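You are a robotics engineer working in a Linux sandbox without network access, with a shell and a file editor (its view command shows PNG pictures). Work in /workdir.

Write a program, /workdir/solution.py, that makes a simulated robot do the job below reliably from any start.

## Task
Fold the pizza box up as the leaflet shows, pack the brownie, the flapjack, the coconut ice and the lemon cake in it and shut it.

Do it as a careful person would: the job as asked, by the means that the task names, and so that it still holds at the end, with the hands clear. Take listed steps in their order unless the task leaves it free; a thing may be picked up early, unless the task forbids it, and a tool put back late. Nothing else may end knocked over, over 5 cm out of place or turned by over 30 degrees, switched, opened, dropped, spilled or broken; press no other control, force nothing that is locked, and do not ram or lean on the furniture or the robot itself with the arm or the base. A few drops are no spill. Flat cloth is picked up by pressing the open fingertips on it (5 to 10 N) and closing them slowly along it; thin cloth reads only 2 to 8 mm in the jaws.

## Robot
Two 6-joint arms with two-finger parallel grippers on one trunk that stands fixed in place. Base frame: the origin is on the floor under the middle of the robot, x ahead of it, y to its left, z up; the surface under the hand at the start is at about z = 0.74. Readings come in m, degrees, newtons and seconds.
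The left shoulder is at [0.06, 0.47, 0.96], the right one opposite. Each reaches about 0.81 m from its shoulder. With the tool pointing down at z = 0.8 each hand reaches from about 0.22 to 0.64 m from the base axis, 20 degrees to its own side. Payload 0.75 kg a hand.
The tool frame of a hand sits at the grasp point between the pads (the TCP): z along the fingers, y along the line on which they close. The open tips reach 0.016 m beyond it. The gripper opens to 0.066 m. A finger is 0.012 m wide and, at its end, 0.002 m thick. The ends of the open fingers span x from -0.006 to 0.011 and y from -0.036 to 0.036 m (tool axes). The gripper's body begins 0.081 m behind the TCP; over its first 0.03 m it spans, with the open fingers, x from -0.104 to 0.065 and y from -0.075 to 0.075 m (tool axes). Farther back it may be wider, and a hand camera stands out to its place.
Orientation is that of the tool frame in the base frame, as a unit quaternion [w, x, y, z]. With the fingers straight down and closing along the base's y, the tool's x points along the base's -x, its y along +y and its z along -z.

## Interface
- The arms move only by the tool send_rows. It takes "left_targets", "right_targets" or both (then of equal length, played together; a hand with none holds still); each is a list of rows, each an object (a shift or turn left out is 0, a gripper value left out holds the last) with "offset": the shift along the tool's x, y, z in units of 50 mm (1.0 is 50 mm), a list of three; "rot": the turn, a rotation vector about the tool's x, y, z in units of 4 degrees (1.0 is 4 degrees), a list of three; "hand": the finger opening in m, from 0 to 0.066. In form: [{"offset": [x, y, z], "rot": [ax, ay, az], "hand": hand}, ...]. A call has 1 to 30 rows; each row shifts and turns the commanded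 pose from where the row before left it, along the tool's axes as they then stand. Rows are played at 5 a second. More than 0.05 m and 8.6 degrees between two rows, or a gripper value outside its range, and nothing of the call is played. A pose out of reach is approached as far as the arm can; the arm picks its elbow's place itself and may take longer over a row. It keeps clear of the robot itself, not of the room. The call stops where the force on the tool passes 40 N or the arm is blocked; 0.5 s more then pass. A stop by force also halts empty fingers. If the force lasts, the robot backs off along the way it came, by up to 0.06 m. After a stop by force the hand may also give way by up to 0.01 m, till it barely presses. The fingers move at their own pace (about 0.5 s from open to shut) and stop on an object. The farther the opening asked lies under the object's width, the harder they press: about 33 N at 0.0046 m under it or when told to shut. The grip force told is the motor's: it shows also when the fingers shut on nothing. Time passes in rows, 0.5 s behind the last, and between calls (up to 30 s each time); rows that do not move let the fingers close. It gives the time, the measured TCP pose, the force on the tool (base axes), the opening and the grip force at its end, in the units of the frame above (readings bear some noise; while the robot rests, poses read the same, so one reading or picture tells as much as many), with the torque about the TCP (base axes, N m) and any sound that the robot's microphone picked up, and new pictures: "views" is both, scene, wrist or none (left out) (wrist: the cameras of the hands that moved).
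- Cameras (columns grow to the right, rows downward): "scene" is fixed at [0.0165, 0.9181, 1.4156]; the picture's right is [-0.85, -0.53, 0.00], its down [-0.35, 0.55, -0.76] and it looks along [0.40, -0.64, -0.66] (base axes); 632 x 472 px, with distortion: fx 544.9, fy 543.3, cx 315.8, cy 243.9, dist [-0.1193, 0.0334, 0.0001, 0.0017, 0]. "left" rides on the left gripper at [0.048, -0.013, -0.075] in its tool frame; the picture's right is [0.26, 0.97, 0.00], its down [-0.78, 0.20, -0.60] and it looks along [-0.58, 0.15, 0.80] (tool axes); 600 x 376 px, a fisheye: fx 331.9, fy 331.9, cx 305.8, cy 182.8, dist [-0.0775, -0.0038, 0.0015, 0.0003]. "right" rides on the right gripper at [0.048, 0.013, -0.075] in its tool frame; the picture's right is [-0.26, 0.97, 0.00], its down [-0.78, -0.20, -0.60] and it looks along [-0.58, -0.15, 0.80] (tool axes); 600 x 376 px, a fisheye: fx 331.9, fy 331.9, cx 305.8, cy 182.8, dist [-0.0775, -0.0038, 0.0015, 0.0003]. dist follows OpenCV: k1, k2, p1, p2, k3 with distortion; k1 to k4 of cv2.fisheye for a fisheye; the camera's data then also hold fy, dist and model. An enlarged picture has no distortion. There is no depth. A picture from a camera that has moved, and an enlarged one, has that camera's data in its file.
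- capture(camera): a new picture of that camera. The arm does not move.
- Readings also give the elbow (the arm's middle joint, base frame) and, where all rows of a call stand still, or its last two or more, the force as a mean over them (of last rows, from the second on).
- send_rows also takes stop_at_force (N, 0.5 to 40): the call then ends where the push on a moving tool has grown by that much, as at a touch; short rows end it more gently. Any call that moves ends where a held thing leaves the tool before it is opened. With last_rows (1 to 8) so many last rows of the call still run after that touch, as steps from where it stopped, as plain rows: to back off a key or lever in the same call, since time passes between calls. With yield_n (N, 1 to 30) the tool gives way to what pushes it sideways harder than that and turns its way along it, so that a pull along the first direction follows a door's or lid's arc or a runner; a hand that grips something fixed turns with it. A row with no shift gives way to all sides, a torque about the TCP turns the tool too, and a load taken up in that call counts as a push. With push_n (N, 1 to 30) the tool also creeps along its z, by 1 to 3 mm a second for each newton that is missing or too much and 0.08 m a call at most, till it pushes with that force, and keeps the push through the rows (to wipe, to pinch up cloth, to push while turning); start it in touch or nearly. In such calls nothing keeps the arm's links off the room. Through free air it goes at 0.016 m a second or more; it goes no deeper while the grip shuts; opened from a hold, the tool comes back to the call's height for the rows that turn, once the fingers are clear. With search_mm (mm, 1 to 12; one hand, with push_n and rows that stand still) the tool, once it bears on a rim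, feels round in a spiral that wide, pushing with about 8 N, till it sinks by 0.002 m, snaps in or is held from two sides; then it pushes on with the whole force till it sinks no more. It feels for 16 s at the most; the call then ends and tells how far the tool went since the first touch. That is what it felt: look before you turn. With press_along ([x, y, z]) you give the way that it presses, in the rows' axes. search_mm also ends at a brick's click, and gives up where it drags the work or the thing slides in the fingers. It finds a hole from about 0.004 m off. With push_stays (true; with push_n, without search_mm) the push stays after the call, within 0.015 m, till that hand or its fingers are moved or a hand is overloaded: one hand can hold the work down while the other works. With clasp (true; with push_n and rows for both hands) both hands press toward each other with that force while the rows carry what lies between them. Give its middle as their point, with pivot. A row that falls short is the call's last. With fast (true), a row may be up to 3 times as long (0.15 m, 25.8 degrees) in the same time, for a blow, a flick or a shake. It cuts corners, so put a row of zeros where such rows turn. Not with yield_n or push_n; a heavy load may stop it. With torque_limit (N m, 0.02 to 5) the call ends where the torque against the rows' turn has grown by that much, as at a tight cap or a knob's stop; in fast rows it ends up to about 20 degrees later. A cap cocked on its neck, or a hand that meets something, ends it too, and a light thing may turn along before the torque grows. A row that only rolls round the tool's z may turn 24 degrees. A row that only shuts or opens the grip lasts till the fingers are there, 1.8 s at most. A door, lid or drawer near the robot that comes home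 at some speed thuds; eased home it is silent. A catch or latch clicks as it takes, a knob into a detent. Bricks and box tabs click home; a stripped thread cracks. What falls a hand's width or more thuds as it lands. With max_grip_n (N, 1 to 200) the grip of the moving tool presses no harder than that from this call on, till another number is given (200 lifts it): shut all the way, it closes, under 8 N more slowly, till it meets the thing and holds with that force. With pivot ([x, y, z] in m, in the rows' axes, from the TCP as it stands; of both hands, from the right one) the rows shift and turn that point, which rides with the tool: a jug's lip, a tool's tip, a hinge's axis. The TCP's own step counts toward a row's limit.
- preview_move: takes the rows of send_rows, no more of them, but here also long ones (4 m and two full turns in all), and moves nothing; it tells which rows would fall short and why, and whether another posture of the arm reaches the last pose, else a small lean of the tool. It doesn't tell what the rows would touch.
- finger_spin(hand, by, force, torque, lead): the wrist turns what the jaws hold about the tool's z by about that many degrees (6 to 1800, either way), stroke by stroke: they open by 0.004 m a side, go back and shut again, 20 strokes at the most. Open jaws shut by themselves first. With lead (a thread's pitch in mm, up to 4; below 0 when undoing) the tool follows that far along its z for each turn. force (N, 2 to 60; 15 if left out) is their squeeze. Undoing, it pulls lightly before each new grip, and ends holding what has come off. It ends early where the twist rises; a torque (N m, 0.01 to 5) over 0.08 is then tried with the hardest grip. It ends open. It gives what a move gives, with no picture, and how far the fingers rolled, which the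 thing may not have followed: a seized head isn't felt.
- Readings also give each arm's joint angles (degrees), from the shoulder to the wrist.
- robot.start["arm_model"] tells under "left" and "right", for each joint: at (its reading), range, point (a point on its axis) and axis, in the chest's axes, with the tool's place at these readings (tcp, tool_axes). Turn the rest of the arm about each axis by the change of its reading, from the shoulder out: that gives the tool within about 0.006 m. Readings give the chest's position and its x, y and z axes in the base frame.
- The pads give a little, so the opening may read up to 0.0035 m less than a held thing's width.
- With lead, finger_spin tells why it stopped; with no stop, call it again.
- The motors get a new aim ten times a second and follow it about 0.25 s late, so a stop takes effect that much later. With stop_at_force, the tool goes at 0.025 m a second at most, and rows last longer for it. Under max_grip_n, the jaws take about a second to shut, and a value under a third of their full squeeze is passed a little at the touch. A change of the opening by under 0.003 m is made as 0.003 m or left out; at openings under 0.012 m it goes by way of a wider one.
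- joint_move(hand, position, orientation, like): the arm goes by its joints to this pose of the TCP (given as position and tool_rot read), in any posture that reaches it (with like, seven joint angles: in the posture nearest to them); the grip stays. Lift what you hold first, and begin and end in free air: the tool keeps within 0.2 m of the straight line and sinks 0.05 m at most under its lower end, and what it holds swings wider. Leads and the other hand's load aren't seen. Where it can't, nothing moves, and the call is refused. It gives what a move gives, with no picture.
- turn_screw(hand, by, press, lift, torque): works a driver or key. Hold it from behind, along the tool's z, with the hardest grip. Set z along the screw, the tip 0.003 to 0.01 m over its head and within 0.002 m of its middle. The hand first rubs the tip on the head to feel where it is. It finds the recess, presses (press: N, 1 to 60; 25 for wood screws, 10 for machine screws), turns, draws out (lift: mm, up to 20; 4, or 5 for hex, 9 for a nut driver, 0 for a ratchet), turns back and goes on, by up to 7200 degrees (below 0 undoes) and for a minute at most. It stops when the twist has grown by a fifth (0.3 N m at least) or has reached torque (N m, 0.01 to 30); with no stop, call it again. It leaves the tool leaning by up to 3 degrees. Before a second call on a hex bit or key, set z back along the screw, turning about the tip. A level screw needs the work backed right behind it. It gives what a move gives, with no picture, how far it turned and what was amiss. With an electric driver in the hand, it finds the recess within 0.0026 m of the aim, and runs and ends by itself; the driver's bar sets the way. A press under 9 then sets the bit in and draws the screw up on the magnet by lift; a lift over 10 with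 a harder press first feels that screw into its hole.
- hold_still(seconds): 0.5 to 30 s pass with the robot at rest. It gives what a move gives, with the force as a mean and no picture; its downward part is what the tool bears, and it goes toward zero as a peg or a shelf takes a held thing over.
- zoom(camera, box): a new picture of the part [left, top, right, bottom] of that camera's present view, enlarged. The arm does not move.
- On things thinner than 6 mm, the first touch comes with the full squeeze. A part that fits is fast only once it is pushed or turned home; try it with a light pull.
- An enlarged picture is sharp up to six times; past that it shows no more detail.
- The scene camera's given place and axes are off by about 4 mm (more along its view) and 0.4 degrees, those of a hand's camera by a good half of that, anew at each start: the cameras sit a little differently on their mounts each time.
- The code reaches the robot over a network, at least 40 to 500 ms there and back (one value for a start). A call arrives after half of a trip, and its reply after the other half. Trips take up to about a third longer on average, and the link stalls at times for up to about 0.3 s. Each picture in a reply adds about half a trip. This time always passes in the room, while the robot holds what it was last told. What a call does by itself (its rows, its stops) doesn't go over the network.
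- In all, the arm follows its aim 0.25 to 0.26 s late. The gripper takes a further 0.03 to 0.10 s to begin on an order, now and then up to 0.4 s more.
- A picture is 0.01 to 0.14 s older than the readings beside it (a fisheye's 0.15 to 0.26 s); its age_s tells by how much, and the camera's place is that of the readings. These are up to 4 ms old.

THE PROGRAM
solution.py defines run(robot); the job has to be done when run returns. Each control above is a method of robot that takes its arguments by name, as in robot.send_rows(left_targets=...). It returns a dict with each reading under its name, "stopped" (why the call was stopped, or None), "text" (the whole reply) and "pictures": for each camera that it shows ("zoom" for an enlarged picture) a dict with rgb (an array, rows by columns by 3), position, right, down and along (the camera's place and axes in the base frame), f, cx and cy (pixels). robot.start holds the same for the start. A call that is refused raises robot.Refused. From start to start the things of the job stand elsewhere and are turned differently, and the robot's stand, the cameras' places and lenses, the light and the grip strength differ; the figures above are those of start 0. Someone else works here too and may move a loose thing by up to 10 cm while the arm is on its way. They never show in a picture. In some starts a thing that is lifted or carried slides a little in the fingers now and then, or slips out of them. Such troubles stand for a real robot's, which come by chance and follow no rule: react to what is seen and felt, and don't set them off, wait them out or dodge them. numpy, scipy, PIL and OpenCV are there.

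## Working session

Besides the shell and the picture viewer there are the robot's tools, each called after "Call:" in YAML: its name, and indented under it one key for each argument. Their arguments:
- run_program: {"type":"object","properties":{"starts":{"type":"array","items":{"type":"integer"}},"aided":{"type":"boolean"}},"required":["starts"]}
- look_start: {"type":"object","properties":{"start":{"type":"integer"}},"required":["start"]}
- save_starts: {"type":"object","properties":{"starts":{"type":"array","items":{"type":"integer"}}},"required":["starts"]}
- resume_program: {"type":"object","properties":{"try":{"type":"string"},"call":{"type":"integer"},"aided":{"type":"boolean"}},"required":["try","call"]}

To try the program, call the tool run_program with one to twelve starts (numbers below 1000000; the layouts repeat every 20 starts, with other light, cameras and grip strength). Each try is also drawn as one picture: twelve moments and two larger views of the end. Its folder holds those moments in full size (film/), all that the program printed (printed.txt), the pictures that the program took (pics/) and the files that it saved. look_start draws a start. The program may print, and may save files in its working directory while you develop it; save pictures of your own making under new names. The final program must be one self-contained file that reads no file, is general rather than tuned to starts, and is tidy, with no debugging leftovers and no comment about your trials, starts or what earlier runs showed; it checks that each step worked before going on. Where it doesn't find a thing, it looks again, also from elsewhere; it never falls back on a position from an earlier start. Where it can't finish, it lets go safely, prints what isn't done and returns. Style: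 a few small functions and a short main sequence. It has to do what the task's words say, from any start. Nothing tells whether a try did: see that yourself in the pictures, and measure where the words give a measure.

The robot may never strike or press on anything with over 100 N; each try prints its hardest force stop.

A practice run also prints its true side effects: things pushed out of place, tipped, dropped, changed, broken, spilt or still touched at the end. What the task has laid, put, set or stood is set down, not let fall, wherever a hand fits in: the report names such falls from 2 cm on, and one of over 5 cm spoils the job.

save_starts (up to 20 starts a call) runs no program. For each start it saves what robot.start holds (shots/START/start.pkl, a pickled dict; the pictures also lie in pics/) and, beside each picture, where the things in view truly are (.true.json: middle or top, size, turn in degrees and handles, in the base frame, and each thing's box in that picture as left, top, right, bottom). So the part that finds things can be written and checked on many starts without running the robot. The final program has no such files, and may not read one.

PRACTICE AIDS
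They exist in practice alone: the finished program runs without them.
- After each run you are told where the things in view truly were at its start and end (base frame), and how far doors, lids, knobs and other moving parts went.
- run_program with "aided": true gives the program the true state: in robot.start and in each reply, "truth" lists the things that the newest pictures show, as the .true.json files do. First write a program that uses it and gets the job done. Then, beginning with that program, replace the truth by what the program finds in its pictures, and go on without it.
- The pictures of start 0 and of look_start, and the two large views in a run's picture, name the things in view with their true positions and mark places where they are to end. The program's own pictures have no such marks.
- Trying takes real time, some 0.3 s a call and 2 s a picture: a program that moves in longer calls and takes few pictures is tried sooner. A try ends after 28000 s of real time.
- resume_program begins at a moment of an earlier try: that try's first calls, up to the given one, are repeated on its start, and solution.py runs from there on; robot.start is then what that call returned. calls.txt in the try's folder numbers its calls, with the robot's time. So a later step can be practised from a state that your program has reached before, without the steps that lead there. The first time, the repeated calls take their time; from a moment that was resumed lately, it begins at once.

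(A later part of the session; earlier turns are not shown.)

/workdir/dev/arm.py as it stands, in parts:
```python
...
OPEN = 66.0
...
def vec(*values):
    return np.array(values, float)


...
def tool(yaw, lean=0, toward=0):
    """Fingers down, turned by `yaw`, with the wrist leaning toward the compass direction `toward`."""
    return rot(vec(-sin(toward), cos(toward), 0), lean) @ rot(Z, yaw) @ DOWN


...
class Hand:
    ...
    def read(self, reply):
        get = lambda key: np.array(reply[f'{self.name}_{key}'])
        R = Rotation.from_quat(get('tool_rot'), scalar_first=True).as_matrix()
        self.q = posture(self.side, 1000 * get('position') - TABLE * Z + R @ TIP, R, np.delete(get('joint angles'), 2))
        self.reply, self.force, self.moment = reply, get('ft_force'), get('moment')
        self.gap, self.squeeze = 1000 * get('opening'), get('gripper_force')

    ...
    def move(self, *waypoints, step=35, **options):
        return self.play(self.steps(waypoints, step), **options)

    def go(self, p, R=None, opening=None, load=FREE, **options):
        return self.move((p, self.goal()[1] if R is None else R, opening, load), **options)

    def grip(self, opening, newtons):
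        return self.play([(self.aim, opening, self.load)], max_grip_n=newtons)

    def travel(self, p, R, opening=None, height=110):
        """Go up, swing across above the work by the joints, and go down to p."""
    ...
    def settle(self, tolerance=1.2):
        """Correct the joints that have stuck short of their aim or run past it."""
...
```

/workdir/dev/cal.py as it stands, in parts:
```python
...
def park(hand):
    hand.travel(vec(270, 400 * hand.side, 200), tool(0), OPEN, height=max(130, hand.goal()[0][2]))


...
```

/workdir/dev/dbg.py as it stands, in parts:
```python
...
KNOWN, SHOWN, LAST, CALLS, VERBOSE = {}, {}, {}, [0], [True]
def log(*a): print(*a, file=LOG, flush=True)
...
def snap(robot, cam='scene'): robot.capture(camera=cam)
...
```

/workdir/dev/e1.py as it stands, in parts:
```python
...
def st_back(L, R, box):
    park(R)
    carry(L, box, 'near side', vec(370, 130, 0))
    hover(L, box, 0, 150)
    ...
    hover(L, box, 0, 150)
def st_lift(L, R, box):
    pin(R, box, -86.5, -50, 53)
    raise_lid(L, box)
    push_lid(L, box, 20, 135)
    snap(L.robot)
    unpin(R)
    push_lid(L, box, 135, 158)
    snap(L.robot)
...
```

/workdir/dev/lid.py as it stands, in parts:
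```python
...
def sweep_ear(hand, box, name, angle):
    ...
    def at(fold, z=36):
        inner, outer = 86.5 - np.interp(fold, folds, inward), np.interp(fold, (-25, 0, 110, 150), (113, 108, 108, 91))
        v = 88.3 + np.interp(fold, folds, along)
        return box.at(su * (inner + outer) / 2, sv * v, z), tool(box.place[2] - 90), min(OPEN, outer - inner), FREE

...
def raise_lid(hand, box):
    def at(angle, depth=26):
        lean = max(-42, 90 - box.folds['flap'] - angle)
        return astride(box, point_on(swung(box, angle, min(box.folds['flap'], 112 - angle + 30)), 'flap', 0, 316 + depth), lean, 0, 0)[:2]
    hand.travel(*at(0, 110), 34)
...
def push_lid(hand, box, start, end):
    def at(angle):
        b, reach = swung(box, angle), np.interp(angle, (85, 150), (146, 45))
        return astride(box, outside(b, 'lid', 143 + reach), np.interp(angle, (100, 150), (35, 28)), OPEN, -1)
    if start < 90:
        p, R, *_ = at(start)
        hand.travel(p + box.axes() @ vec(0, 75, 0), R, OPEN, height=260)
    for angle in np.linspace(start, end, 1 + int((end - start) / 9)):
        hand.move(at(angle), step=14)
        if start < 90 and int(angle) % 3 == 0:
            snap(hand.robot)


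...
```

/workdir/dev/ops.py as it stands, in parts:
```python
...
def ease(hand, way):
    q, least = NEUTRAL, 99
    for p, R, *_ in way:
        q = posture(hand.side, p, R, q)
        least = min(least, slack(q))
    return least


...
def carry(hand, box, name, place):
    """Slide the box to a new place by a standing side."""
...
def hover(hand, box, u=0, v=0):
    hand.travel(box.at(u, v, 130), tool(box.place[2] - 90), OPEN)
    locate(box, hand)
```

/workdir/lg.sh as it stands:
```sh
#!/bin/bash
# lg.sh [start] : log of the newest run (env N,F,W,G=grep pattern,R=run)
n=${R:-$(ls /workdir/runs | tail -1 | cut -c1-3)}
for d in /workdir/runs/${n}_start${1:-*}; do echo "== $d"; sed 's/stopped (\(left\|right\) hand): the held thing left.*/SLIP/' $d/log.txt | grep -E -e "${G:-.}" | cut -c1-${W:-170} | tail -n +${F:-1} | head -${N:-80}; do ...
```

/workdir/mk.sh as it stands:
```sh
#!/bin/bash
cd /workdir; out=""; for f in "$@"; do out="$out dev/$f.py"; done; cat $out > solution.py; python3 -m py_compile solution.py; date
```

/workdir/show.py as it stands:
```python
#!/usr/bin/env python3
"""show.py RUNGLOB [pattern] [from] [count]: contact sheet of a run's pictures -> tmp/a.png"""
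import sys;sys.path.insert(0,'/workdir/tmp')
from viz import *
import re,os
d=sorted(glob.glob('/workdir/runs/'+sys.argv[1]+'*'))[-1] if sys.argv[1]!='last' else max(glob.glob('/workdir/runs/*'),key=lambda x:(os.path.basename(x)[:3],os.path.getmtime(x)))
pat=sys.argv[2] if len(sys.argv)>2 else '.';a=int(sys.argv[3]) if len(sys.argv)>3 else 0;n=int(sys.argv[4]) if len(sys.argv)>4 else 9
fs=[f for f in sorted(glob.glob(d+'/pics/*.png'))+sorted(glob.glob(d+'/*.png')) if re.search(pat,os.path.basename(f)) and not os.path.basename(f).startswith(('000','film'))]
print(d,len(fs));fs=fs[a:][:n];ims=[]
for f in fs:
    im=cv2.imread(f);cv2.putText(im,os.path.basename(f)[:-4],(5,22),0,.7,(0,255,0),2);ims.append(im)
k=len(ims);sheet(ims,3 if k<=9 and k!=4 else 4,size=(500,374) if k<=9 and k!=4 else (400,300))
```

Call:
resume_program:
  try: "045_start38"
  call: 821
  aided: true

```text
start 38: the program ran to its end; ended at 1166 s after 57 calls; force stops 0; side effects: pz box flap is still touched; pz box left side is still touched; picture: runs/047_start38/film.png
truly, at the start (base frame, m): pizza box middle [0.392, 0.191, 0.741], turned 3.0 degrees; brownie middle [0.499, -0.299, 0.759], turned -117.0 degrees; pizza box inside top [0.392, 0.192, 0.743], turned 3.0 degrees; flapjack middle [0.537, -0.222, 0.759], turned -115.0 degrees; coconut ice middle [0.409, -0.255, 0.759], turned -113.0 degrees; lemon cake middle [0.448, -0.178, 0.759], turned -116.0 degrees; pizza box front wall middle [0.397, 0.074, 0.741], turned to -0.0 degrees (shut 90.0, open 0.0); pizza box left front ear middle [0.285, 0.068, 0.741], turned to -0.0 degrees (shut 90.0, open 0.0); pizza box wall top middle [0.398, 0.045, 0.741], turned to -0.0 degrees (shut 90.0, open 0.0);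 pizza box inner wall middle [0.399, 0.016, 0.741], turned to 0.0 degrees (shut 90.0, open 0.0); pizza box left side middle [0.28, 0.186, 0.741], turned to 0.0 degrees (shut 90.0, open 0.0); pizza box right front ear middle [0.509, 0.078, 0.741], turned to -0.0 degrees (shut 90.0, open 0.0); pizza box right side middle [0.504, 0.196, 0.741], turned to 0.0 degrees (shut 90.0, open 0.0); pizza box back wall middle [0.386, 0.308, 0.741], turned to -0.0 degrees (shut 90.0, open 0.0); pizza box left back ear middle [0.275, 0.302, 0.741], turned to 0.0 degrees (shut 90.0, open 0.0); square cake slab middle [0.473, -0.238, 0.744], turned -116.0 degrees
truly, at the end (base frame, m): pizza box middle [0.391, 0.105, 0.744], turned -10.0 degrees; brownie middle [0.499, -0.299, 0.759], turned -117.0 degrees; pizza box inside top [0.392, 0.106, 0.746], turned -10.0 degrees; flapjack middle [0.537, -0.222, 0.759], turned -115.0 degrees; coconut ice middle [0.409, -0.255, 0.759], turned -113.0 degrees; lemon cake middle [0.448, -0.178, 0.759], turned -116.0 degrees; pizza box lid flap middle [0.396, 0.148, 0.976], turned to 27.7 degrees (shut 90.0, open 0.0); pizza box left front ear middle [0.318, 0.028, 0.768], turned to 89.9 degrees (shut 90.0, open 0.0); pizza box left side middle [0.305, 0.12, 0.768], turned to 88.5 degrees (shut 90.0, open 0.0); pizza box wall top middle [0.375, 0.017, 0.794], turned to 78.0 degrees (shut 90.0, open 0.0); pizza box inner wall middle [0.376, 0.021, 0.77], turned to 101.0 degrees (shut 90.0, open 0.0); pizza box front wall middle [0.374, 0.014, 0.768], turned to 89.6 degrees (shut 90.0, open 0.0); pizza box lid middle [0.404, 0.185, 0.878], turned to 32.3 degrees (shut 90.0, open 0.0); pizza box left lid wing middle [0.318, 0.181, 0.874], turned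 to 82.9 degrees (shut 90.0, open 0.0); pizza box right lid wing middle [0.483, 0.151, 0.877], turned to 84.4 degrees (shut 90.0, open 0.0); pizza box left back ear middle [0.349, 0.202, 0.771], turned to 88.1 degrees (shut 90.0, open 0.0)
truly, parts that move: pizza box front wall turns from 90 (shut) to 0 (open) degrees: -0 at the start, -0 to 89.6 on the way, 89.6 at the end; pizza box left front ear turns from 90 (shut) to 0 (open) degrees: -0 at the start, -0 to 90 on the way, 89.9 at the end; pizza box wall top turns from 90 (shut) to 0 (open) degrees: -0 at the start, -0 to 78.4 on the way, 78 at the end; pizza box inner wall turns from 90 (shut) to 0 (open) degrees: 0 at the start, 0 to 101 on the way, 101 at the end; pizza box left side turns from 90 (shut) to 0 (open) degrees: 0 at the start, 0 to 91.5 on the way, 88.5 at the end; pizza box right front ear turns from 90 (shut) to 0 (open) degrees: -0 at the start, -0 to 89.6 on the way, 89.6 at the end; pizza box right side turns from 90 (shut) to 0 (open) degrees: 0 at the start, 0 to 91.5 on the way, 91.5 at the end; pizza box back wall turns from 90 (shut) to 0 (open) degrees: -0 at the start, -0 to 0.2 on the way, 0 at the end
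```

```bash
cd /workdir && N=300 W=200 ./lg.sh; ./show.py last 'scene|right' 0 12
```

```text
== /workdir/runs/047_start38
--- back
r#822 @270,-400,200 e2,1,-0 F1,0,-0 M-4,-4 a-0,-3 g65.8/0 F=90 nf=90 T=78 I=101 NS=89 ff=90 FS=89 nb=78 fb=80 fw=84 nw=83 fl=55 [458,103,10] 
l#823 @370,89,110 e-5,-0,-2 F-3,3,-1 M2,-3 a1,3 g33.9/0 
l#824 @370,89,80 e-5,-1,-0 F1,-1,1 M-1,0 a-2,1 g33.9/0 
l#825 @370,89,30 e-5,-1,-0 F0,-1,1 M1,2 a-0,4 g33.9/0 
l#826 @370,89,30 e-6,0,-3 F-1,1,3 M-16,-10 a2,3 g1.9/34 [451,102,9] 
l#827 @283,130,30 e-0,-0,-1 F2,-2,-1 M1,1 a-0,3 g1.8/33 [371,128,0 tilt1] 
l#828 @283,130,30 e-1,1,-1 F2,-2,-1 M5,-3 a-0,3 g1.8/33 [370,128,0 tilt1] 
l#829 @283,130,30 e-1,1,-1 F0,-1,-2 M0,-1 a1,4 g19.8/0 [370,128,0] 
l#830 @283,130,80 e-2,2,-1 F0,0,-2 M-1,-2 a-1,1 g19.8/0 
l#831 @370,280,130 e3,-1,0 F2,-2,-1 M0,-3 a-2,1 g65.8/0 
  seen [0.2 0.9 0.2] n 119 [370. 128.   0.] {'F': 90, 'nf': 90, 'T': 78, 'I': 101, 'NS': 89, 'ff': 90, 'FS': 89, 'nb': 78, 'fb': 80, 'fw': 84, 'nw': 83, 'fl': 55}
CKPT back 833
--- bears
r#834 @284,79,110 e-5,1,-4 F-2,-3,1 M-6,0 a-1,2 g0.0/26 
r#835 @284,79,98 e-4,2,-4 F0,0,1 M-6,0 a1,1 g0.0/26 
r#836 @284,79,61 e-4,2,-2 F0,1,2 M-2,5 a2,1 g0.0/25 
r#837 @284,79,61 e-3,0,-3 F1,3,-1 M-3,2 a-1,1 g0.0/26 
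r#838 @284,79,61 e-2,-1,-3 F-1,-0,-1 M-1,0 a-4,1 g0.0/26 
r#839 @284,79,61 e1,1,-0 F1,4,-1 M-7,3 a2,-2 g0.0/26 
r#840 @284,79,54 e1,-2,-2 F-1,3,18 M20,16 a-13,-20 g0.0/26 
l#841 @287,252,110 e0,-2,1 F4,-2,-1 M1,-3 a-1,-2 g49.8/0 
l#842 @287,252,80 e1,-2,3 F0,0,2 M3,1 a-1,-0 g49.8/0 
l#843 @287,252,36 e-0,-1,-1 F0,-2,1 M0,4 a2,2 g49.8/0 
l#844 @283,182,36 e20,29,1 F-4,36,14 M-541,-64 a11,3 g22.2/0 NS=92 nb=102 [381,118,0] 
l#846 @292,236,80 e-1,1,-1 F-1,0,-2 M5,0 a-0,0 g60.9/0 nb=79 [385,115,-1] 
l#847 @452,251,110 e-2,4,-1 F-2,2,-0 M-4,-1 a1,4 g50.9/0 
l#848 @452,251,80 e-0,3,-0 F1,-0,1 M-3,-1 a-0,-1 g50.9/0 
l#849 @452,251,36 e0,2,0 F1,-1,0 M3,1 a-2,0 g50.9/0 
l#850 @457,183,36 e4,11,-1 F-2,6,2 M-5,17 a4,3 g45.6/6 FS=92 fb=96 [392,106,-7] 
l#852 @448,237,80 e-2,-1,-1 F-1,0,-1 M-2,1 a1,2 g60.2/0 NS=90 fb=82 [392,106,-8 tilt4] 
r#853 @284,36,133 e2,0,-0 F2,3,-2 M5,-1 a2,0 g0.0/26 [388,109,-9] 
l#854 @370,279,130 e3,-2,2 F2,-1,-0 M-1,0 a-1,-2 g66.0/0 
  seen [-0.1 -2.7  0.4] n 107 [388. 109.  -9.] {'F': 90, 'nf': 90, 'T': 78, 'I': 101, 'NS': 90, 'ff': 90, 'FS': 92, 'nb': 78, 'fb': 82, 'fw': 84, 'nw': 83, 'fl': 55}
CKPT bears 856
--- lift
r#857 @295,70,110 e-3,3,-2 F-2,-3,0 M-4,5 a1,2 g0.0/26 
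r#858 @295,70,98 e-1,3,-2 F1,-0,0 M-6,0 a-0,-2 g0.0/26 
r#859 @295,70,61 e-3,3,-0 F-0,0,0 M-1,4 a0,-1 g0.0/26 
r#860 @295,70,61 e-4,2,-3 F1,4,-0 M-3,1 a0,1 g0.0/26 
r#861 @295,70,61 e-2,-0,-4 F0,2,-2 M1,1 a-2,1 g0.0/26 
r#862 @295,70,61 e-1,-1,-3 F0,-0,-2 M3,2 a-2,1 g0.0/25 
r#863 @295,70,61 e1,-0,-0 F0,1,-2 M-1,3 a-1,-2 g0.0/26 
r#864 @295,70,54 e1,-3,-2 F1,8,13 M18,15 a-7,-10 g0.0/26 
l#865 @445,481,110 e-1,1,-0 F-3,-1,1 M3,-10 a-0,-1 g34.0/0 [388,108,-9] 
l#866 @445,481,92 e-0,1,1 F-0,-0,1 M-3,8 a-1,1 g34.0/0 
l#867 @437,433,23 e-1,1,-1 F1,1,1 M-2,2 a-1,2 g34.0/0 
l#868 @437,433,23 e-3,-0,-2 F1,2,4 M-4,5 a-3,5 g2.1/20 
l#869 @436,426,64 e-4,2,-4 F2,-6,-4 M-24,-7 a6,7 g2.2/20 lid=4 fl=54 
l#870 @434,412,103 e-4,4,-5 F-1,-6,-4 M-24,-8 a8,6 g2.2/21 lid=7 [388,109,-9 tilt1] 
l#871 @431,391,140 e-3,8,-3 F-2,-4,-5 M-21,-12 a15,1 g2.2/20 lid=12 [389,109,-9 tilt3] 
l#872 @427,364,172 e-0,10,-2 F-1,-2,-6 M-21,-3 a17,-4 g2.1/20 lid=15 fl=56 [390,109,-9 tilt3] 
l#873 @422,333,198 e2,11,-1 F-4,-1,-3 M-15,-7 a17,-10 g2.1/20 NS=88 lid=24 [391,108,-10 tilt4] 
l#874 @417,297,219 e3,7,1 F-4,1,-4 M-14,-6 a17,-9 g2.1/20 nb=81 lid=35 fl=52 [392,107,-11 tilt4] 
l#875 @411,258,234 e3,7,4 F-4,4,-3 M-7,6 a13,-11 g2.2/20 nb=84 
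l#876 @405,217,241 e2,4,5 F-3,4,-2 M-3,10 a15,-11 g2.2/20 nb=86 fl=47 [392,106,-11 tilt4] 
l#877 @399,177,242 e2,4,2 F-4,4,-3 M4,-1 a14,-9 g2.2/20 fl=36 [392,105,-11 tilt2] 
l#878 @394,147,239 e-1,1,-0 F-5,7,-2 M4,1 a9,-6 g2.1/20 nb=88 lid=32 fl=28 [391,105,-10 tilt1] 
TROUBLE the left arm cannot reach far enough
/workdir/runs/047_start38 0
Traceback (most recent call last):
  File "/workdir/./show.py", line 12, in <module>
    k=len(ims);sheet(ims,3 if k<=9 and k!=4 else 4,size=(500,374) if k<=9 and k!=4 else (400,300))
               ~~~~~^^^^^^^^^^^^^^^^^^^^^^^^^^^^^^^^^^^^^^^^^^^^^^^^^^^^^^^^^^^^^^^^^^^^^^^^^^^^^^
  File "/workdir/tmp/viz.py", line 30, in sheet
    h=max(i.shape[0] for i in ims);w=max(i.shape[1] for i in ims)
ValueError: max() iterable argument is empty
```

View /workdir/tmp/a.png

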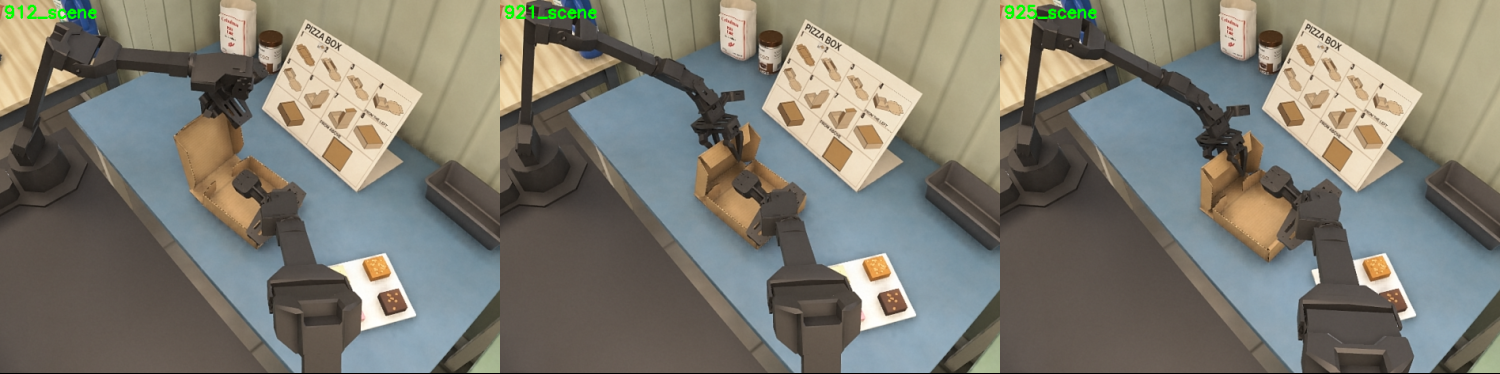

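```bash
cd /workdir
sed -i 's/tool(box.place\[2\] - 90), min(OPEN, outer - inner)/tool(box.place[2] + 90), min(OPEN, outer - inner)/; s/lean = max(-42,/lean = max(-36,/; s/112 - angle + 30/126 - angle/' dev/lid.py
sed -i "s/carry(L, box, 'near side', vec(370, 130, 0))/carry(L, box, 'near side', vec(355, 165, 0))/" dev/e1.py
./mk.sh arm see cal ops lid dbg e_loc e1 e_run
```

```text
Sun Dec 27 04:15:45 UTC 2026
```

Call:
resume_program:
  try: "045_start38"
  call: 821
  aided: true

```text
start 38: the program ran to its end; ended at 1271 s after 122 calls; force stops 0; side effects: pz box lid is still touched; picture: runs/048_start38/film.png
truly, at the start (base frame, m): pizza box middle [0.392, 0.191, 0.741], turned 3.0 degrees; brownie middle [0.499, -0.299, 0.759], turned -117.0 degrees; pizza box inside top [0.392, 0.192, 0.743], turned 3.0 degrees; flapjack middle [0.537, -0.222, 0.759], turned -115.0 degrees; coconut ice middle [0.409, -0.255, 0.759], turned -113.0 degrees; lemon cake middle [0.448, -0.178, 0.759], turned -116.0 degrees; pizza box front wall middle [0.397, 0.074, 0.741], turned to -0.0 degrees (shut 90.0, open 0.0); pizza box left front ear middle [0.285, 0.068, 0.741], turned to -0.0 degrees (shut 90.0, open 0.0); pizza box wall top middle [0.398, 0.045, 0.741], turned to -0.0 degrees (shut 90.0, open 0.0); pizza box inner wall middle [0.399, 0.016, 0.741], turned to 0.0 degrees (shut 90.0, open 0.0); pizza box left side middle [0.28, 0.186, 0.741], turned to 0.0 degrees (shut 90.0, open 0.0); pizza box right front ear middle [0.509, 0.078, 0.741], turned to -0.0 degrees (shut 90.0, open 0.0); pizza box right side middle [0.504, 0.196, 0.741], turned to 0.0 degrees (shut 90.0, open 0.0); pizza box back wall middle [0.386, 0.308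, 0.741], turned to -0.0 degrees (shut 90.0, open 0.0); pizza box left back ear middle [0.275, 0.302, 0.741], turned to 0.0 degrees (shut 90.0, open 0.0); square cake slab middle [0.473, -0.238, 0.744], turned -116.0 degrees
truly, at the end (base frame, m): pizza box middle [0.36, -0.033, 0.741], turned 4.0 degrees; brownie middle [0.499, -0.299, 0.759], turned -117.0 degrees; pizza box inside top [0.36, -0.031, 0.743], turned 4.0 degrees; flapjack middle [0.537, -0.222, 0.759], turned -115.0 degrees; coconut ice middle [0.409, -0.255, 0.759], turned -113.0 degrees; lemon cake middle [0.448, -0.178, 0.759], turned -116.0 degrees; pizza box lid middle [0.353, 0.073, 0.876], turned to 22.6 degrees (shut 90.0, open 0.0); pizza box right lid wing middle [0.439, 0.058, 0.879], turned to 84.3 degrees (shut 90.0, open 0.0); pizza box lid flap middle [0.355, 0.053, 0.974], turned to 54.0 degrees (shut 90.0, open 0.0); pizza box left lid wing middle [0.27, 0.048, 0.879], turned to 82.9 degrees (shut 90.0, open 0.0); pizza box back wall middle [0.354, 0.067, 0.766], turned to 69.5 degrees (shut 90.0, open 0.0); pizza box right back ear middle [0.414, 0.055, 0.768], turned to 97.9 degrees (shut 90.0, open 0.0); pizza box left back ear middle [0.296, 0.048, 0.768], turned to 97.1 degrees (shut 90.0, open 0.0); pizza box right side middle [0.447, -0.028, 0.767], turned to 88.6 degrees (shut 90.0, open 0.0); pizza box left side middle [0.273, -0.038, 0.767], turned to 88.8 degrees (shut 90.0, open 0.0); pizza box wall top middle [0.366, -0.121, 0.793], turned to 78.0 degrees (shut 90.0, open 0.0)
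truly, parts that move: pizza box front wall turns from 90 (shut) to 0 (open) degrees: -0 at the start, -0 to 89.6 on the way, 89.6 at the end; pizza box left front ear turns from 90 (shut) to 0 (open) degrees: -0 at the start, -0 to 89.6 on the way, 89.6 at the end; pizza box wall top turns from 90 (shut) to 0 (open) degrees: -0 at the start, -0 to 78.4 on the way, 78 at the end; pizza box inner wall turns from 90 (shut) to 0 (open) degrees: 0 at the start, 0 to 101.1 on the way, 101.1 at the end; pizza box left side turns from 90 (shut) to 0 (open) degrees: 0 at the start, 0 to 89.1 on the way, 88.8 at the end; pizza box right front ear turns from 90 (shut) to 0 (open) degrees: -0 at the start, -0 to 89.6 on the way, 89.6 at the end; pizza box right side turns from 90 (shut) to 0 (open) degrees: 0 at the start, 0 to 88.7 on the way, 88.6 at the end; pizza box back wall turns from 90 (shut) to 0 (open) degrees: -0 at the start, -0 to 90.8 on the way, 69.5 at the end
```

```bash
cd /workdir && N=300 W=200 F=13 ./lg.sh; ./show.py last 'scene|right' 0 12
```

```text
== /workdir/runs/048_start38
CKPT back 833
--- bears
r#834 @270,112,110 e-5,1,-4 F-2,-4,1 M-10,-4 a-2,0 g0.0/26 
r#835 @270,112,98 e-5,3,-4 F-0,0,1 M-3,-1 a1,2 g0.0/26 
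r#836 @270,112,61 e-5,2,-2 F1,0,1 M-6,4 a2,0 g0.0/26 
r#837 @270,112,61 e-2,1,-4 F1,3,-2 M-4,8 a-0,-0 g0.0/26 
r#838 @270,112,61 e-2,-1,-3 F1,3,-2 M7,-2 a-5,-1 g0.0/26 
r#839 @270,112,61 e1,-2,-1 F2,3,-2 M2,1 a-4,0 g0.0/26 
r#840 @270,112,61 e1,-1,-0 F2,3,-1 M-5,4 a-0,-0 g0.0/26 
r#841 @270,112,54 e1,-2,-2 F0,6,18 M16,21 a-11,-19 g0.0/25 [356,163,0 tilt1] 
l#842 @272,285,110 e1,1,0 F2,-2,-2 M2,6 a-2,-1 g49.8/0 [356,162,0] 
l#843 @272,285,80 e-1,1,-1 F0,-1,1 M1,-3 a-2,0 g49.8/0 
l#844 @272,285,36 e-1,1,-2 F0,0,1 M-2,-4 a0,1 g49.8/0 
l#845 @269,216,36 e-1,3,-1 F-1,2,1 M4,-1 a1,1 g30.8/0 nb=159 
l#847 @278,270,80 e-2,1,-0 F-0,-0,-2 M-4,-4 a-2,-0 g60.5/0 nb=98 [355,162,0] 
l#848 @438,285,110 e-4,3,-3 F-3,1,0 M-4,2 a1,3 g50.5/0 
l#849 @438,285,80 e-2,1,-0 F1,-0,0 M4,2 a-1,2 g50.5/0 
l#850 @438,285,36 e-1,1,-1 F-0,-1,1 M-3,6 a-1,-1 g50.5/0 
l#851 @443,217,36 e-2,1,-2 F-3,2,0 M1,1 a1,1 g29.8/0 fb=162 
l#853 @434,271,80 e-0,-0,0 F-0,0,-1 M-4,0 a1,2 g60.8/0 fb=98 [356,161,0] 
r#854 @271,70,133 e1,1,3 F2,3,-1 M0,1 a3,1 g0.0/26 
l#855 @355,313,130 e-0,0,1 F2,-1,-1 M0,1 a-1,0 g65.8/0 
  seen [ 1.   1.1 -0.1] n 101 [356. 161.   0.] {'F': 90, 'nf': 90, 'T': 78, 'I': 101, 'NS': 89, 'ff': 90, 'FS': 89, 'nb': 98, 'fb': 98, 'fw': 84, 'nw': 83, 'fl': 55}
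CKPT bears 857
--- lift
r#858 @270,112,110 e-4,1,-0 F-1,-4,0 M-1,0 a3,0 g0.0/25 
r#859 @270,112,98 e-3,3,-1 F0,0,0 M-5,1 a2,-3 g0.0/26 
r#860 @270,112,61 e-4,3,-0 F-0,0,1 M-4,0 a2,-2 g0.0/26 
r#861 @270,112,61 e-4,2,-1 F-0,2,-0 M-5,7 a0,-1 g0.0/26 
r#862 @270,112,61 e-0,0,-1 F-0,1,-1 M1,-7 a1,-1 g0.0/25 
r#863 @270,112,54 e0,-0,-2 F-2,0,25 M18,20 a-6,-19 g0.0/26 
l#864 @358,541,110 e-1,1,-0 F-2,-2,-0 M6,-2 a2,0 g33.8/0 
l#865 @358,541,92 e-1,-0,1 F1,0,2 M0,3 a-0,-1 g33.8/0 
l#866 @358,493,23 e-2,1,2 F1,1,1 M-1,7 a1,0 g33.8/0 
l#867 @358,493,23 e-4,-1,0 F0,-0,2 M-10,14 a-3,4 g1.8/33 
l#868 @358,486,64 e-4,-0,-1 F2,-6,-3 M-28,-13 a1,6 g2.2/20 lid=4 fl=53 [357,161,0] 
l#869 @358,471,103 e-5,1,-3 F-1,-6,-5 M-24,-24 a5,9 g2.3/21 lid=7 [356,162,0] 
l#870 @358,450,140 e-4,4,-4 F-2,-6,-7 M-29,-10 a8,5 g2.3/21 [357,162,0 tilt1] 
l#871 @357,423,172 e-3,4,-2 F-1,-6,-7 M-34,-18 a10,1 g2.3/22 [358,161,-1 tilt1] 
l#872 @357,391,198 e-1,7,-2 F-3,-2,-4 M-20,-5 a13,-6 g2.2/21 lid=10 fl=55 [359,160,-2 tilt2] 
l#873 @357,355,219 e1,6,-0 F-3,0,-4 M-21,-4 a14,-7 g2.1/21 [360,159,-2 tilt2] 
l#874 @357,315,234 e2,3,1 F-2,1,-4 M-17,-2 a13,-5 g2.1/21 [361,159,-3 tilt2] 
l#875 @357,277,244 e1,4,2 F-3,2,-3 M-3,-8 a8,-6 g2.1/21 fl=46 [361,158,-3 tilt1] 
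l#876 @357,238,247 e-0,2,2 F-2,3,-3 M-1,-2 a12,-4 g2.2/21 fl=37 
l#877 @357,208,244 e-1,1,2 F-4,4,0 M9,29 a8,-5 g2.2/20 fl=29 
l#878 @357,191,240 e-0,1,3 F-3,3,4 M18,27 a4,-3 g2.2/21 lid=14 fl=24 [361,158,-3] 
l#881 @357,384,203 e0,-2,2 F4,-1,-0 M1,5 a4,-3 g2.1/21 lid=1 fl=56 [361,158,-2 tilt2] 
l#882 @357,384,203 e-0,-1,3 F2,-2,-1 M2,-4 a0,-3 g40.1/0 lid=-0 fl=54 
l#883 @357,365,264 e0,-0,2 F-1,0,-1 M-1,-1 a-1,0 g40.1/0 
l#885 @358,542,260 e-3,0,-1 F1,0,1 M6,2 a3,0 g66.0/0 B=38 [361,158,-2 tilt1] 
l#886 @358,542,49 e-2,-0,1 F0,1,2 M-2,4 a-3,2 g66.0/0 [361,158,-2] 
l#887 @358,467,49 e-0,-1,1 F0,2,-1 M-4,-3 a-2,-0 g66.0/0 
l#888 @358,453,79 e-2,1,0 F3,-0,-1 M7,-4 a-1,2 g66.0/0 
l#889 @358,435,106 e-2,1,-0 F1,1,-2 M2,-3 a1,2 g66.0/0 
l#891 @357,412,130 e-3,0,-1 F-1,-0,-3 M0,-11 a-2,9 g66.0/0 
l#893 @357,386,150 e-0,0,0 F0,0,-2 M2,0 a0,2 g66.0/0 lid=2 
l#894 @357,356,165 e1,1,0 F-0,0,-2 M3,-1 a-0,-0 g66.0/0 
l#895 @357,325,175 e0,1,1 F0,1,-2 M2,4 a3,-3 g65.9/0 lid=4 
l#896 @357,292,176 e-0,0,-0 F-3,1,-1 M4,0 a-0,-1 g66.0/0 
l#898 @357,267,161 e-1,2,0 F-0,0,1 M2,0 a1,1 g66.0/0 lid=6 
l#900 @357,251,143 e2,2,-1 F0,1,2 M-1,1 a-1,-1 g65.9/0 B=91 lid=13 
l#901 @357,240,124 e-1,3,-1 F-1,3,0 M3,2 a-1,4 g65.9/0 lid=22 [361,157,-2] 
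l#902 @357,235,104 e0,2,-1 F-1,1,2 M-7,6 a-0,-0 g66.0/0 lid=32 
l#903 @357,235,86 e2,1,4 F-0,3,9 M-33,12 a-5,-2 g66.0/0 lid=39 
r#906 @270,70,133 e1,-0,-4 F1,3,-2 M4,1 a1,1 g0.0/26 lid=27 fl=41 [361,138,-1] 
l#907 @357,235,86 e1,0,0 F-0,1,2 M-4,3 a-3,-1 g66.0/0 
l#908 @357,241,66 e-1,-0,1 F-0,1,4 M-26,6 a-3,-1 g66.0/0 [361,131,-1] 
l#909 @357,242,56 e-0,0,-1 F1,1,0 M-5,5 a-1,1 g66.0/0 B=53 lid=17 [363,49,0] 
CKPT lift 910
--- tuck
r#911 @357,98,150 e2,-3,0 F-3,-5,-0 M-1,4 a0,-1 g65.8/0 
r#912 @357,98,131 e2,-1,-1 F1,0,1 M-1,2 a1,1 g65.8/0 
r#913 @357,98,99 e2,-1,-1 F-0,1,2 M-3,1 a0,2 g65.8/0 
r#914 @357,98,99 e1,-1,-5 F4,5,-1 M-4,6 a-2,-2 g65.8/0 
r#915 @357,98,99 e-0,-1,-4 F-0,1,-1 M-6,1 a-1,2 g65.8/0 
r#916 @357,98,99 e1,1,-0 F-0,-0,-2 M4,-1 a2,1 g65.8/0 
r#917 @357,96,85 e-1,0,0 F-0,0,0 M-3,-4 a3,4 g65.8/0 
r#919 @357,99,84 e-1,-1,-6 F-4,-5,0 M4,-3 a-3,4 g57.9/0 
r#920 @357,102,86 e-1,0,-5 F-2,-4,0 M5,-3 a-2,5 g49.9/0 
r#921 @357,105,87 e-1,1,-5 F-2,-2,1 M-4,-1 a-1,3 g42.9/0 
r#923 @357,103,83 e-2,1,-6 F1,0,1 M-4,2 a-1,4 g42.9/0 
r#924 @357,102,78 e-3,1,-6 F-1,-2,1 M0,-1 a-2,5 g42.9/0 
r#925 @357,101,71 e-2,2,-5 F-0,1,1 M-2,3 a-1,3 g42.9/0 
r#927 @357,76,75 e-2,1,-4 F4,6,-1 M-4,2 a-2,4 g45.9/0 
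r#928 @357,72,63 e-2,1,1 F-0,1,0 M-6,-2 a3,-0 g49.0/0 
r#929 @357,71,52 e-2,1,-5 F0,-0,1 M-4,1 a-2,2 g49.0/0 
r#930 @357,71,44 e-2,1,-5 F-0,0,1 M-2,3 a-2,2 g49.0/0 
r#931 @357,71,38 e-2,1,-5 F-1,0,2 M-6,1 a-2,2 g49.0/0 
r#934 @357,71,144 e0,0,-3 F-1,0,-2 M4,0 a-1,2 g49.0/0 
l#935 @357,282,136 e-1,-0,-2 F0,0,-1 M2,-4 a-1,2 g66.0/0 
r#936 @270,-400,200 e-1,0,-4 F2,0,0 M8,-3 a1,-6 g65.9/0 B=47 
l#937 @357,222,130 e1,1,-1 F-3,1,2 M-8,3 a1,1 g66.0/0 B=59 lid=21 fl=54 [360,44,3] 
  seen [ -3.  118.1  -3.1] n 0 [360.  44.   3.] {'F': 90, 'nf': 90, 'T': 78, 'I': 101, 'NS': 89, 'ff': 90, 'FS': 89, 'B': 59, 'nb': 97, 'fb': 98, 'fw': 84, 'lid': 21, 'nw': 83, 'fl': 54}
l#941 @357,104,130 e1,1,1 F-2,3,-0 M3,-3 a1,-1 g66.0/0 B=69 lid=23 [360,-33,4] 
  seen [ 0. 77. -1.] n 0 [360. -33.   4.] {'F': 90, 'nf': 90, 'T': 78, 'I': 101, 'NS': 89, 'ff': 90, 'FS': 89, 'B': 70, 'nb': 97, 'fb': 98, 'fw': 84, 'lid': 23, 'nw': 83, 'fl': 54}
CKPT tuck 943
/workdir/runs/048_start38 13
```

```bash
cd /workdir && ./show.py last 'scene' 0 9; ls runs/048_start38/pics | head -40
```

```text
/workdir/runs/048_start38 9
1000_right.json
1000_right.png
1007_left.json
1007_left.png
1011_left.json
1011_left.png
888_left.json
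888_left.png
900_left.json
900_left.png
925_left.json
925_left.png
947_scene.json
947_scene.png
952_scene.json
952_scene.png
958_scene.json
958_scene.png
960_scene.json
960_scene.png
965_scene.json
965_scene.png
967_scene.json
967_scene.png
972_scene.json
972_scene.png
973_scene.json
973_scene.png
978_scene.json
978_scene.png
986_right.json
986_right.png
990_right.json
990_right.png
994_right.json
994_right.png
```

View /workdir/tmp/a.png

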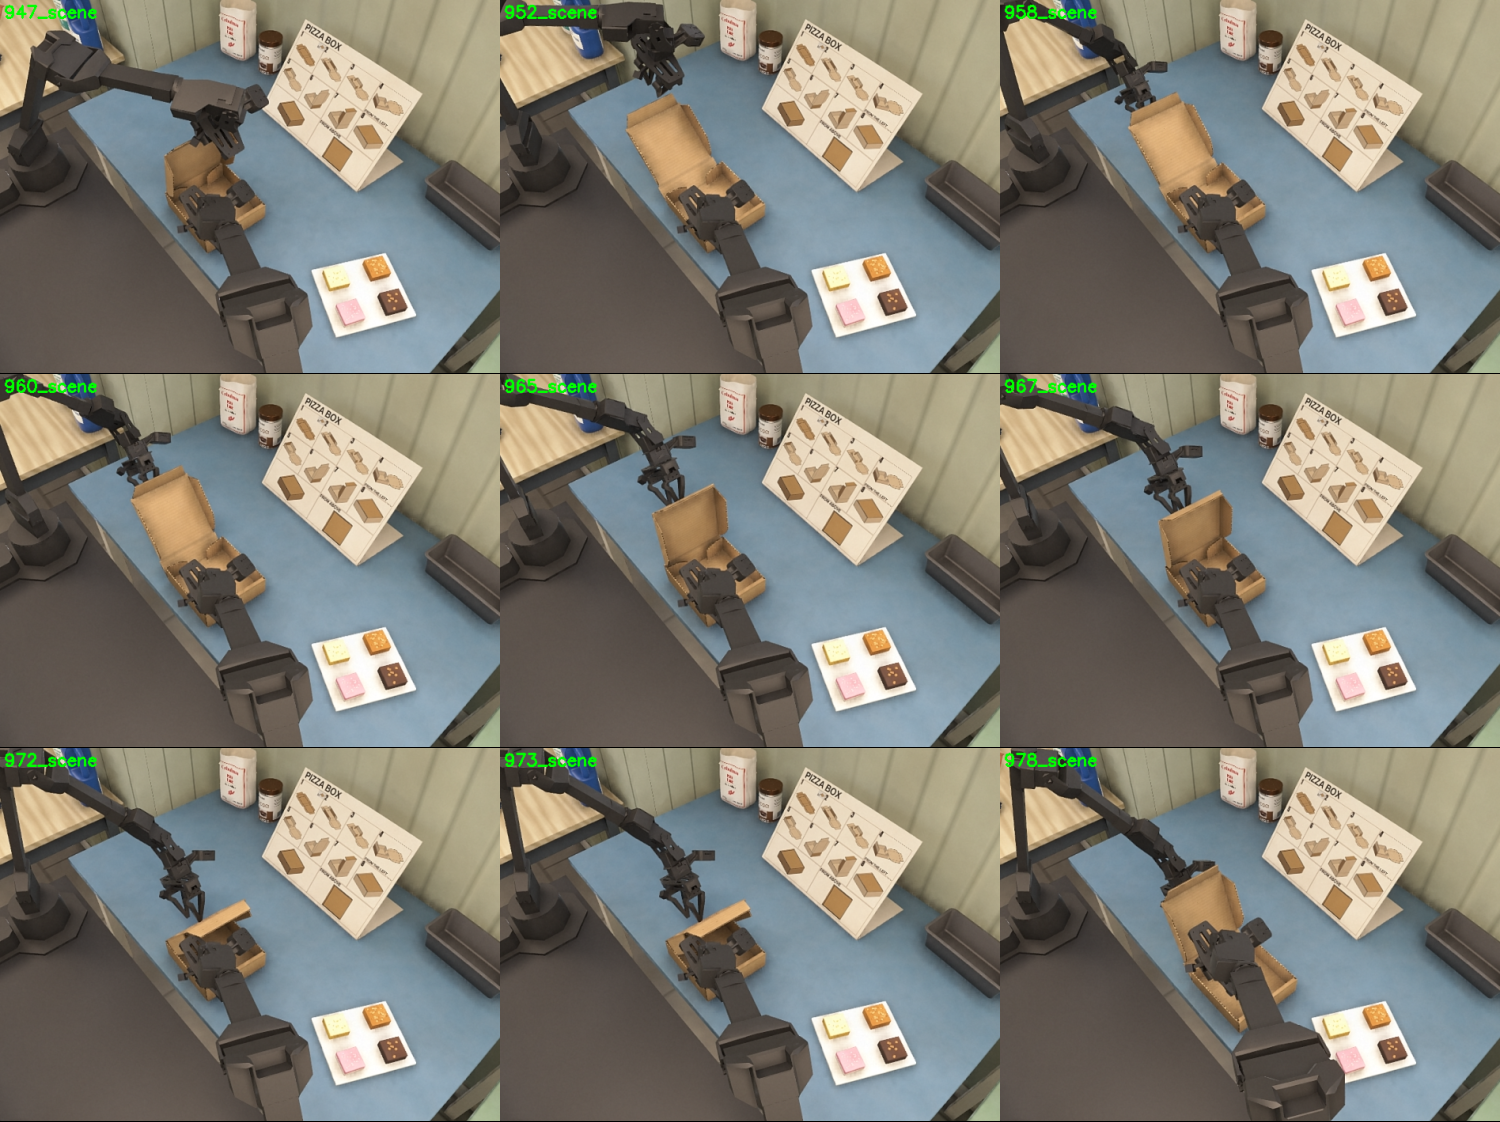

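```bash
cd /workdir
cat > dev/pack.py <<'E'


# ------------------------------------------------------------------ the cakes
def move_cake(hand, cake, slot, yaw, lean):
    """Take the cake at (x, y, z, yaw) by two faces and set it down at `slot`, with the hand at `yaw` there."""
    hold = lambda yaw: tool(yaw, lean, yaw + 180)
    R = max((hold(cake[3] + turn) for turn in (0, 90, 180, 270)), key=lambda R: ease(hand, [(cake[:3], R), (cake[:3] + 70 * Z, R)]) + 20 * (R[:, 0] @ hold(yaw)[:, 0]))
    hand.travel(cake[:3] + 32 * Z, R, OPEN, height=90)
    hand.settle(2)
    hand.go(cake[:3], R, step=12)
    hand.settle(2)
    hand.grip(40, 4)
    hand.robot.hold_still(seconds=0.6)
    hand.travel(slot + 26 * Z, hold(yaw), height=78)
    hand.settle(2)
    hand.go(slot + 1 * Z, step=8)
    hand.grip(56, 200)
    hand.go(slot + 70 * Z)
E
python3 - <<'E'
s=open('dev/lid.py').read()
s=s.replace("np.interp(angle, (85, 150), (146, 45))","np.interp(angle, (148, 159), (146, 45))").replace("np.interp(angle, (100, 150), (35, 28))","np.interp(angle, (130, 159), (35, 28))")
s=s.replace("""    for angle in np.linspace(start, end, 1 + int((end - start) / 9)):
        hand.move(at(angle), step=14)
        if start < 90 and int(angle) % 3 == 0:
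            snap(hand.robot)
""","""    for angle in np.linspace(start, end, 1 + int((end - start) / (16 if start < 90 else 5))):
        hand.move(at(angle), step=14)
""")
open('dev/lid.py','w').write(s)
s=open('dev/e1.py').read()
s=s.replace("push_lid(L, box, 20, 135)\n    snap(L.robot)","push_lid(L, box, 20, 108)").replace("push_lid(L, box, 135, 158)","push_lid(L, box, 108, 159)")
s=s.replace("def st_lift(","""def st_pack(L, R, box):
    park(R)
    carry(L, box, 'near side', vec(340, 105, 0))
    hover(L, box, 0, 150)
    park(L)
    snap(L.robot)
    for name, (u, v) in zip(('brownie', 'flapjack', 'coconut ice', 'lemon cake'), ((31, 28), (-31, 28), (31, -28), (-31, -28))):
        c = LAST[name]
        move_cake(R, vec(1000 * c['centre'][0], 1000 * c['centre'][1], 19, c['yaw']), box.at(u, v, 14), box.place[2] + 90, 24)
        snap(R.robot, 'right'); log(name, LAST[name]['centre'], LAST[name]['yaw'], box.at(u, v, 14))
    park(R)
    hover(L, box, 0, 100)
    carry(L, box, 'near side', vec(355, 165, 0))
    hover(L, box, 0, 150)
def st_lift(""")
open('dev/e1.py','w').write(s)
E
echo "048 bears pack lift tuck" > dev/resume.txt; ./mk.sh arm see cal ops lid pack dbg e_loc e1 e_run
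```

```text
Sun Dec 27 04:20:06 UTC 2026
```

Call:
resume_program:
  try: "048_start38"
  call: 857
  aided: true

```text
start 38: the program ran to its end; ended at 1180 s after 22 calls; force stops 0; side effects: pz brownie is still touched; picture: runs/049_start38/film.png
truly, at the start (base frame, m): pizza box middle [0.392, 0.191, 0.741], turned 3.0 degrees; brownie middle [0.499, -0.299, 0.759], turned -117.0 degrees; pizza box inside top [0.392, 0.192, 0.743], turned 3.0 degrees; flapjack middle [0.537, -0.222, 0.759], turned -115.0 degrees; coconut ice middle [0.409, -0.255, 0.759], turned -113.0 degrees; lemon cake middle [0.448, -0.178, 0.759], turned -116.0 degrees; pizza box front wall middle [0.397, 0.074, 0.741], turned to -0.0 degrees (shut 90.0, open 0.0); pizza box left front ear middle [0.285, 0.068, 0.741], turned to -0.0 degrees (shut 90.0, open 0.0); pizza box wall top middle [0.398, 0.045, 0.741], turned to -0.0 degrees (shut 90.0, open 0.0); pizza box inner wall middle [0.399, 0.016, 0.741], turned to 0.0 degrees (shut 90.0, open 0.0); pizza box left side middle [0.28, 0.186, 0.741], turned to 0.0 degrees (shut 90.0, open 0.0); pizza box right front ear middle [0.509, 0.078, 0.741], turned to -0.0 degrees (shut 90.0, open 0.0); pizza box right side middle [0.504, 0.196, 0.741], turned to 0.0 degrees (shut 90.0, open 0.0); pizza box back wall middle [0.386, 0.308, 0.741], turned to -0.0 degrees (shut 90.0, open 0.0); pizza box left back ear middle [0.275, 0.302, 0.741], turned to 0.0 degrees (shut 90.0, open 0.0); square cake slab middle [0.473, -0.238, 0.744], turned -116.0 degrees
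truly, at the end (base frame, m): pizza box middle [0.339, 0.104, 0.741], turned 1.0 degrees; brownie middle [0.498, -0.299, 0.759], turned -117.0 degrees; pizza box inside top [0.339, 0.105, 0.743], turned 1.0 degrees; flapjack middle [0.537, -0.222, 0.759], turned -115.0 degrees; coconut ice middle [0.409, -0.255, 0.759], turned -113.0 degrees; lemon cake middle [0.448, -0.178, 0.759], turned -116.0 degrees; square cake slab middle [0.473, -0.238, 0.744], turned -116.0 degrees; pizza box left lid wing middle [0.252, 0.335, 0.761], turned to 83.0 degrees (shut 90.0, open 0.0); pizza box lid flap middle [0.336, 0.431, 0.759], turned to 55.3 degrees (shut 90.0, open 0.0); pizza box lid middle [0.337, 0.333, 0.742], turned to -0.0 degrees (shut 90.0, open 0.0); pizza box right lid wing middle [0.421, 0.337, 0.761], turned to 84.4 degrees (shut 90.0, open 0.0); pizza box left back ear middle [0.28, 0.187, 0.767], turned to 97.5 degrees (shut 90.0, open 0.0); pizza box back wall middle [0.338, 0.221, 0.742], turned to 0.0 degrees (shut 90.0, open 0.0); pizza box right back ear middle [0.397, 0.188, 0.768], turned to 98.4 degrees (shut 90.0, open 0.0); pizza box right front ear middle [0.398, 0.016, 0.768], turned to 89.6 degrees (shut 90.0, open 0.0); pizza box left side middle [0.253, 0.103, 0.767], turned to 89.4 degrees (shut 90.0, open 0.0)
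truly, parts that move: pizza box front wall turns from 90 (shut) to 0 (open) degrees: -0 at the start, -0 to 89.6 on the way, 89.6 at the end; pizza box left front ear turns from 90 (shut) to 0 (open) degrees: -0 at the start, -0 to 89.6 on the way, 89.6 at the end; pizza box wall top turns from 90 (shut) to 0 (open) degrees: -0 at the start, -0 to 78.4 on the way, 78.2 at the end; pizza box inner wall turns from 90 (shut) to 0 (open) degrees: 0 at the start, 0 to 100.8 on the way, 100.8 at the end; pizza box left side turns from 90 (shut) to 0 (open) degrees: 0 at the start, 0 to 89.4 on the way, 89.4 at the end; pizza box right front ear turns from 90 (shut) to 0 (open) degrees: -0 at the start, -0 to 89.6 on the way, 89.6 at the end; pizza box right side turns from 90 (shut) to 0 (open) degrees: 0 at the start, 0 to 88.7 on the way, 88.6 at the end; pizza box back wall turns from 90 (shut) to 0 (open) degrees: -0 at the start, -0 to 0.1 on the way, 0 at the end
```

```bash
cd /workdir && N=300 W=200 ./lg.sh | sed -n '12,34p;/^lemon/,$p;/^flap/p;/^coco/p'; ./show.py last 'scene|right' 0 12
```

```text
l#867 @340,255,130 e-1,1,2 F3,-2,-0 M-3,6 a-2,1 g65.9/0 
  seen [ 0.7  0.4 -0.4] n 123 [339. 104.   1.] {'F': 90, 'nf': 90, 'T': 78, 'I': 101, 'NS': 89, 'ff': 90, 'FS': 89, 'nb': 98, 'fb': 98, 'fw': 84, 'nw': 83, 'fl': 55}
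l#870 @270,400,200 e1,-1,0 F2,-0,0 M-1,-6 a-2,-3 g65.9/0 
r#872 @499,-299,90 e-4,0,0 F-3,-1,1 M-1,6 a-1,1 g66.0/0 
r#873 @499,-299,51 e-3,-0,-2 F1,1,1 M-1,6 a-0,-1 g66.0/0 
r#874 @499,-299,51 e-4,0,-4 F-2,-1,1 M0,0 a-1,3 g66.0/0 
r#875 @499,-299,51 e-1,-1,-2 F-1,0,-1 M5,-6 a1,1 g66.0/0 
r#876 @499,-299,51 e-0,-1,-1 F-0,0,-1 M-2,2 a-0,1 g66.0/0 
r#877 @499,-299,19 e0,-0,-2 F1,0,1 M3,10 a1,2 g66.0/0 
r#878 @499,-299,19 e-1,-1,-4 F-1,-1,3 M-1,-8 a-1,6 g42.7/4 
TROUBLE the right arm cannot reach far enough
/workdir/runs/049_start38 1
```

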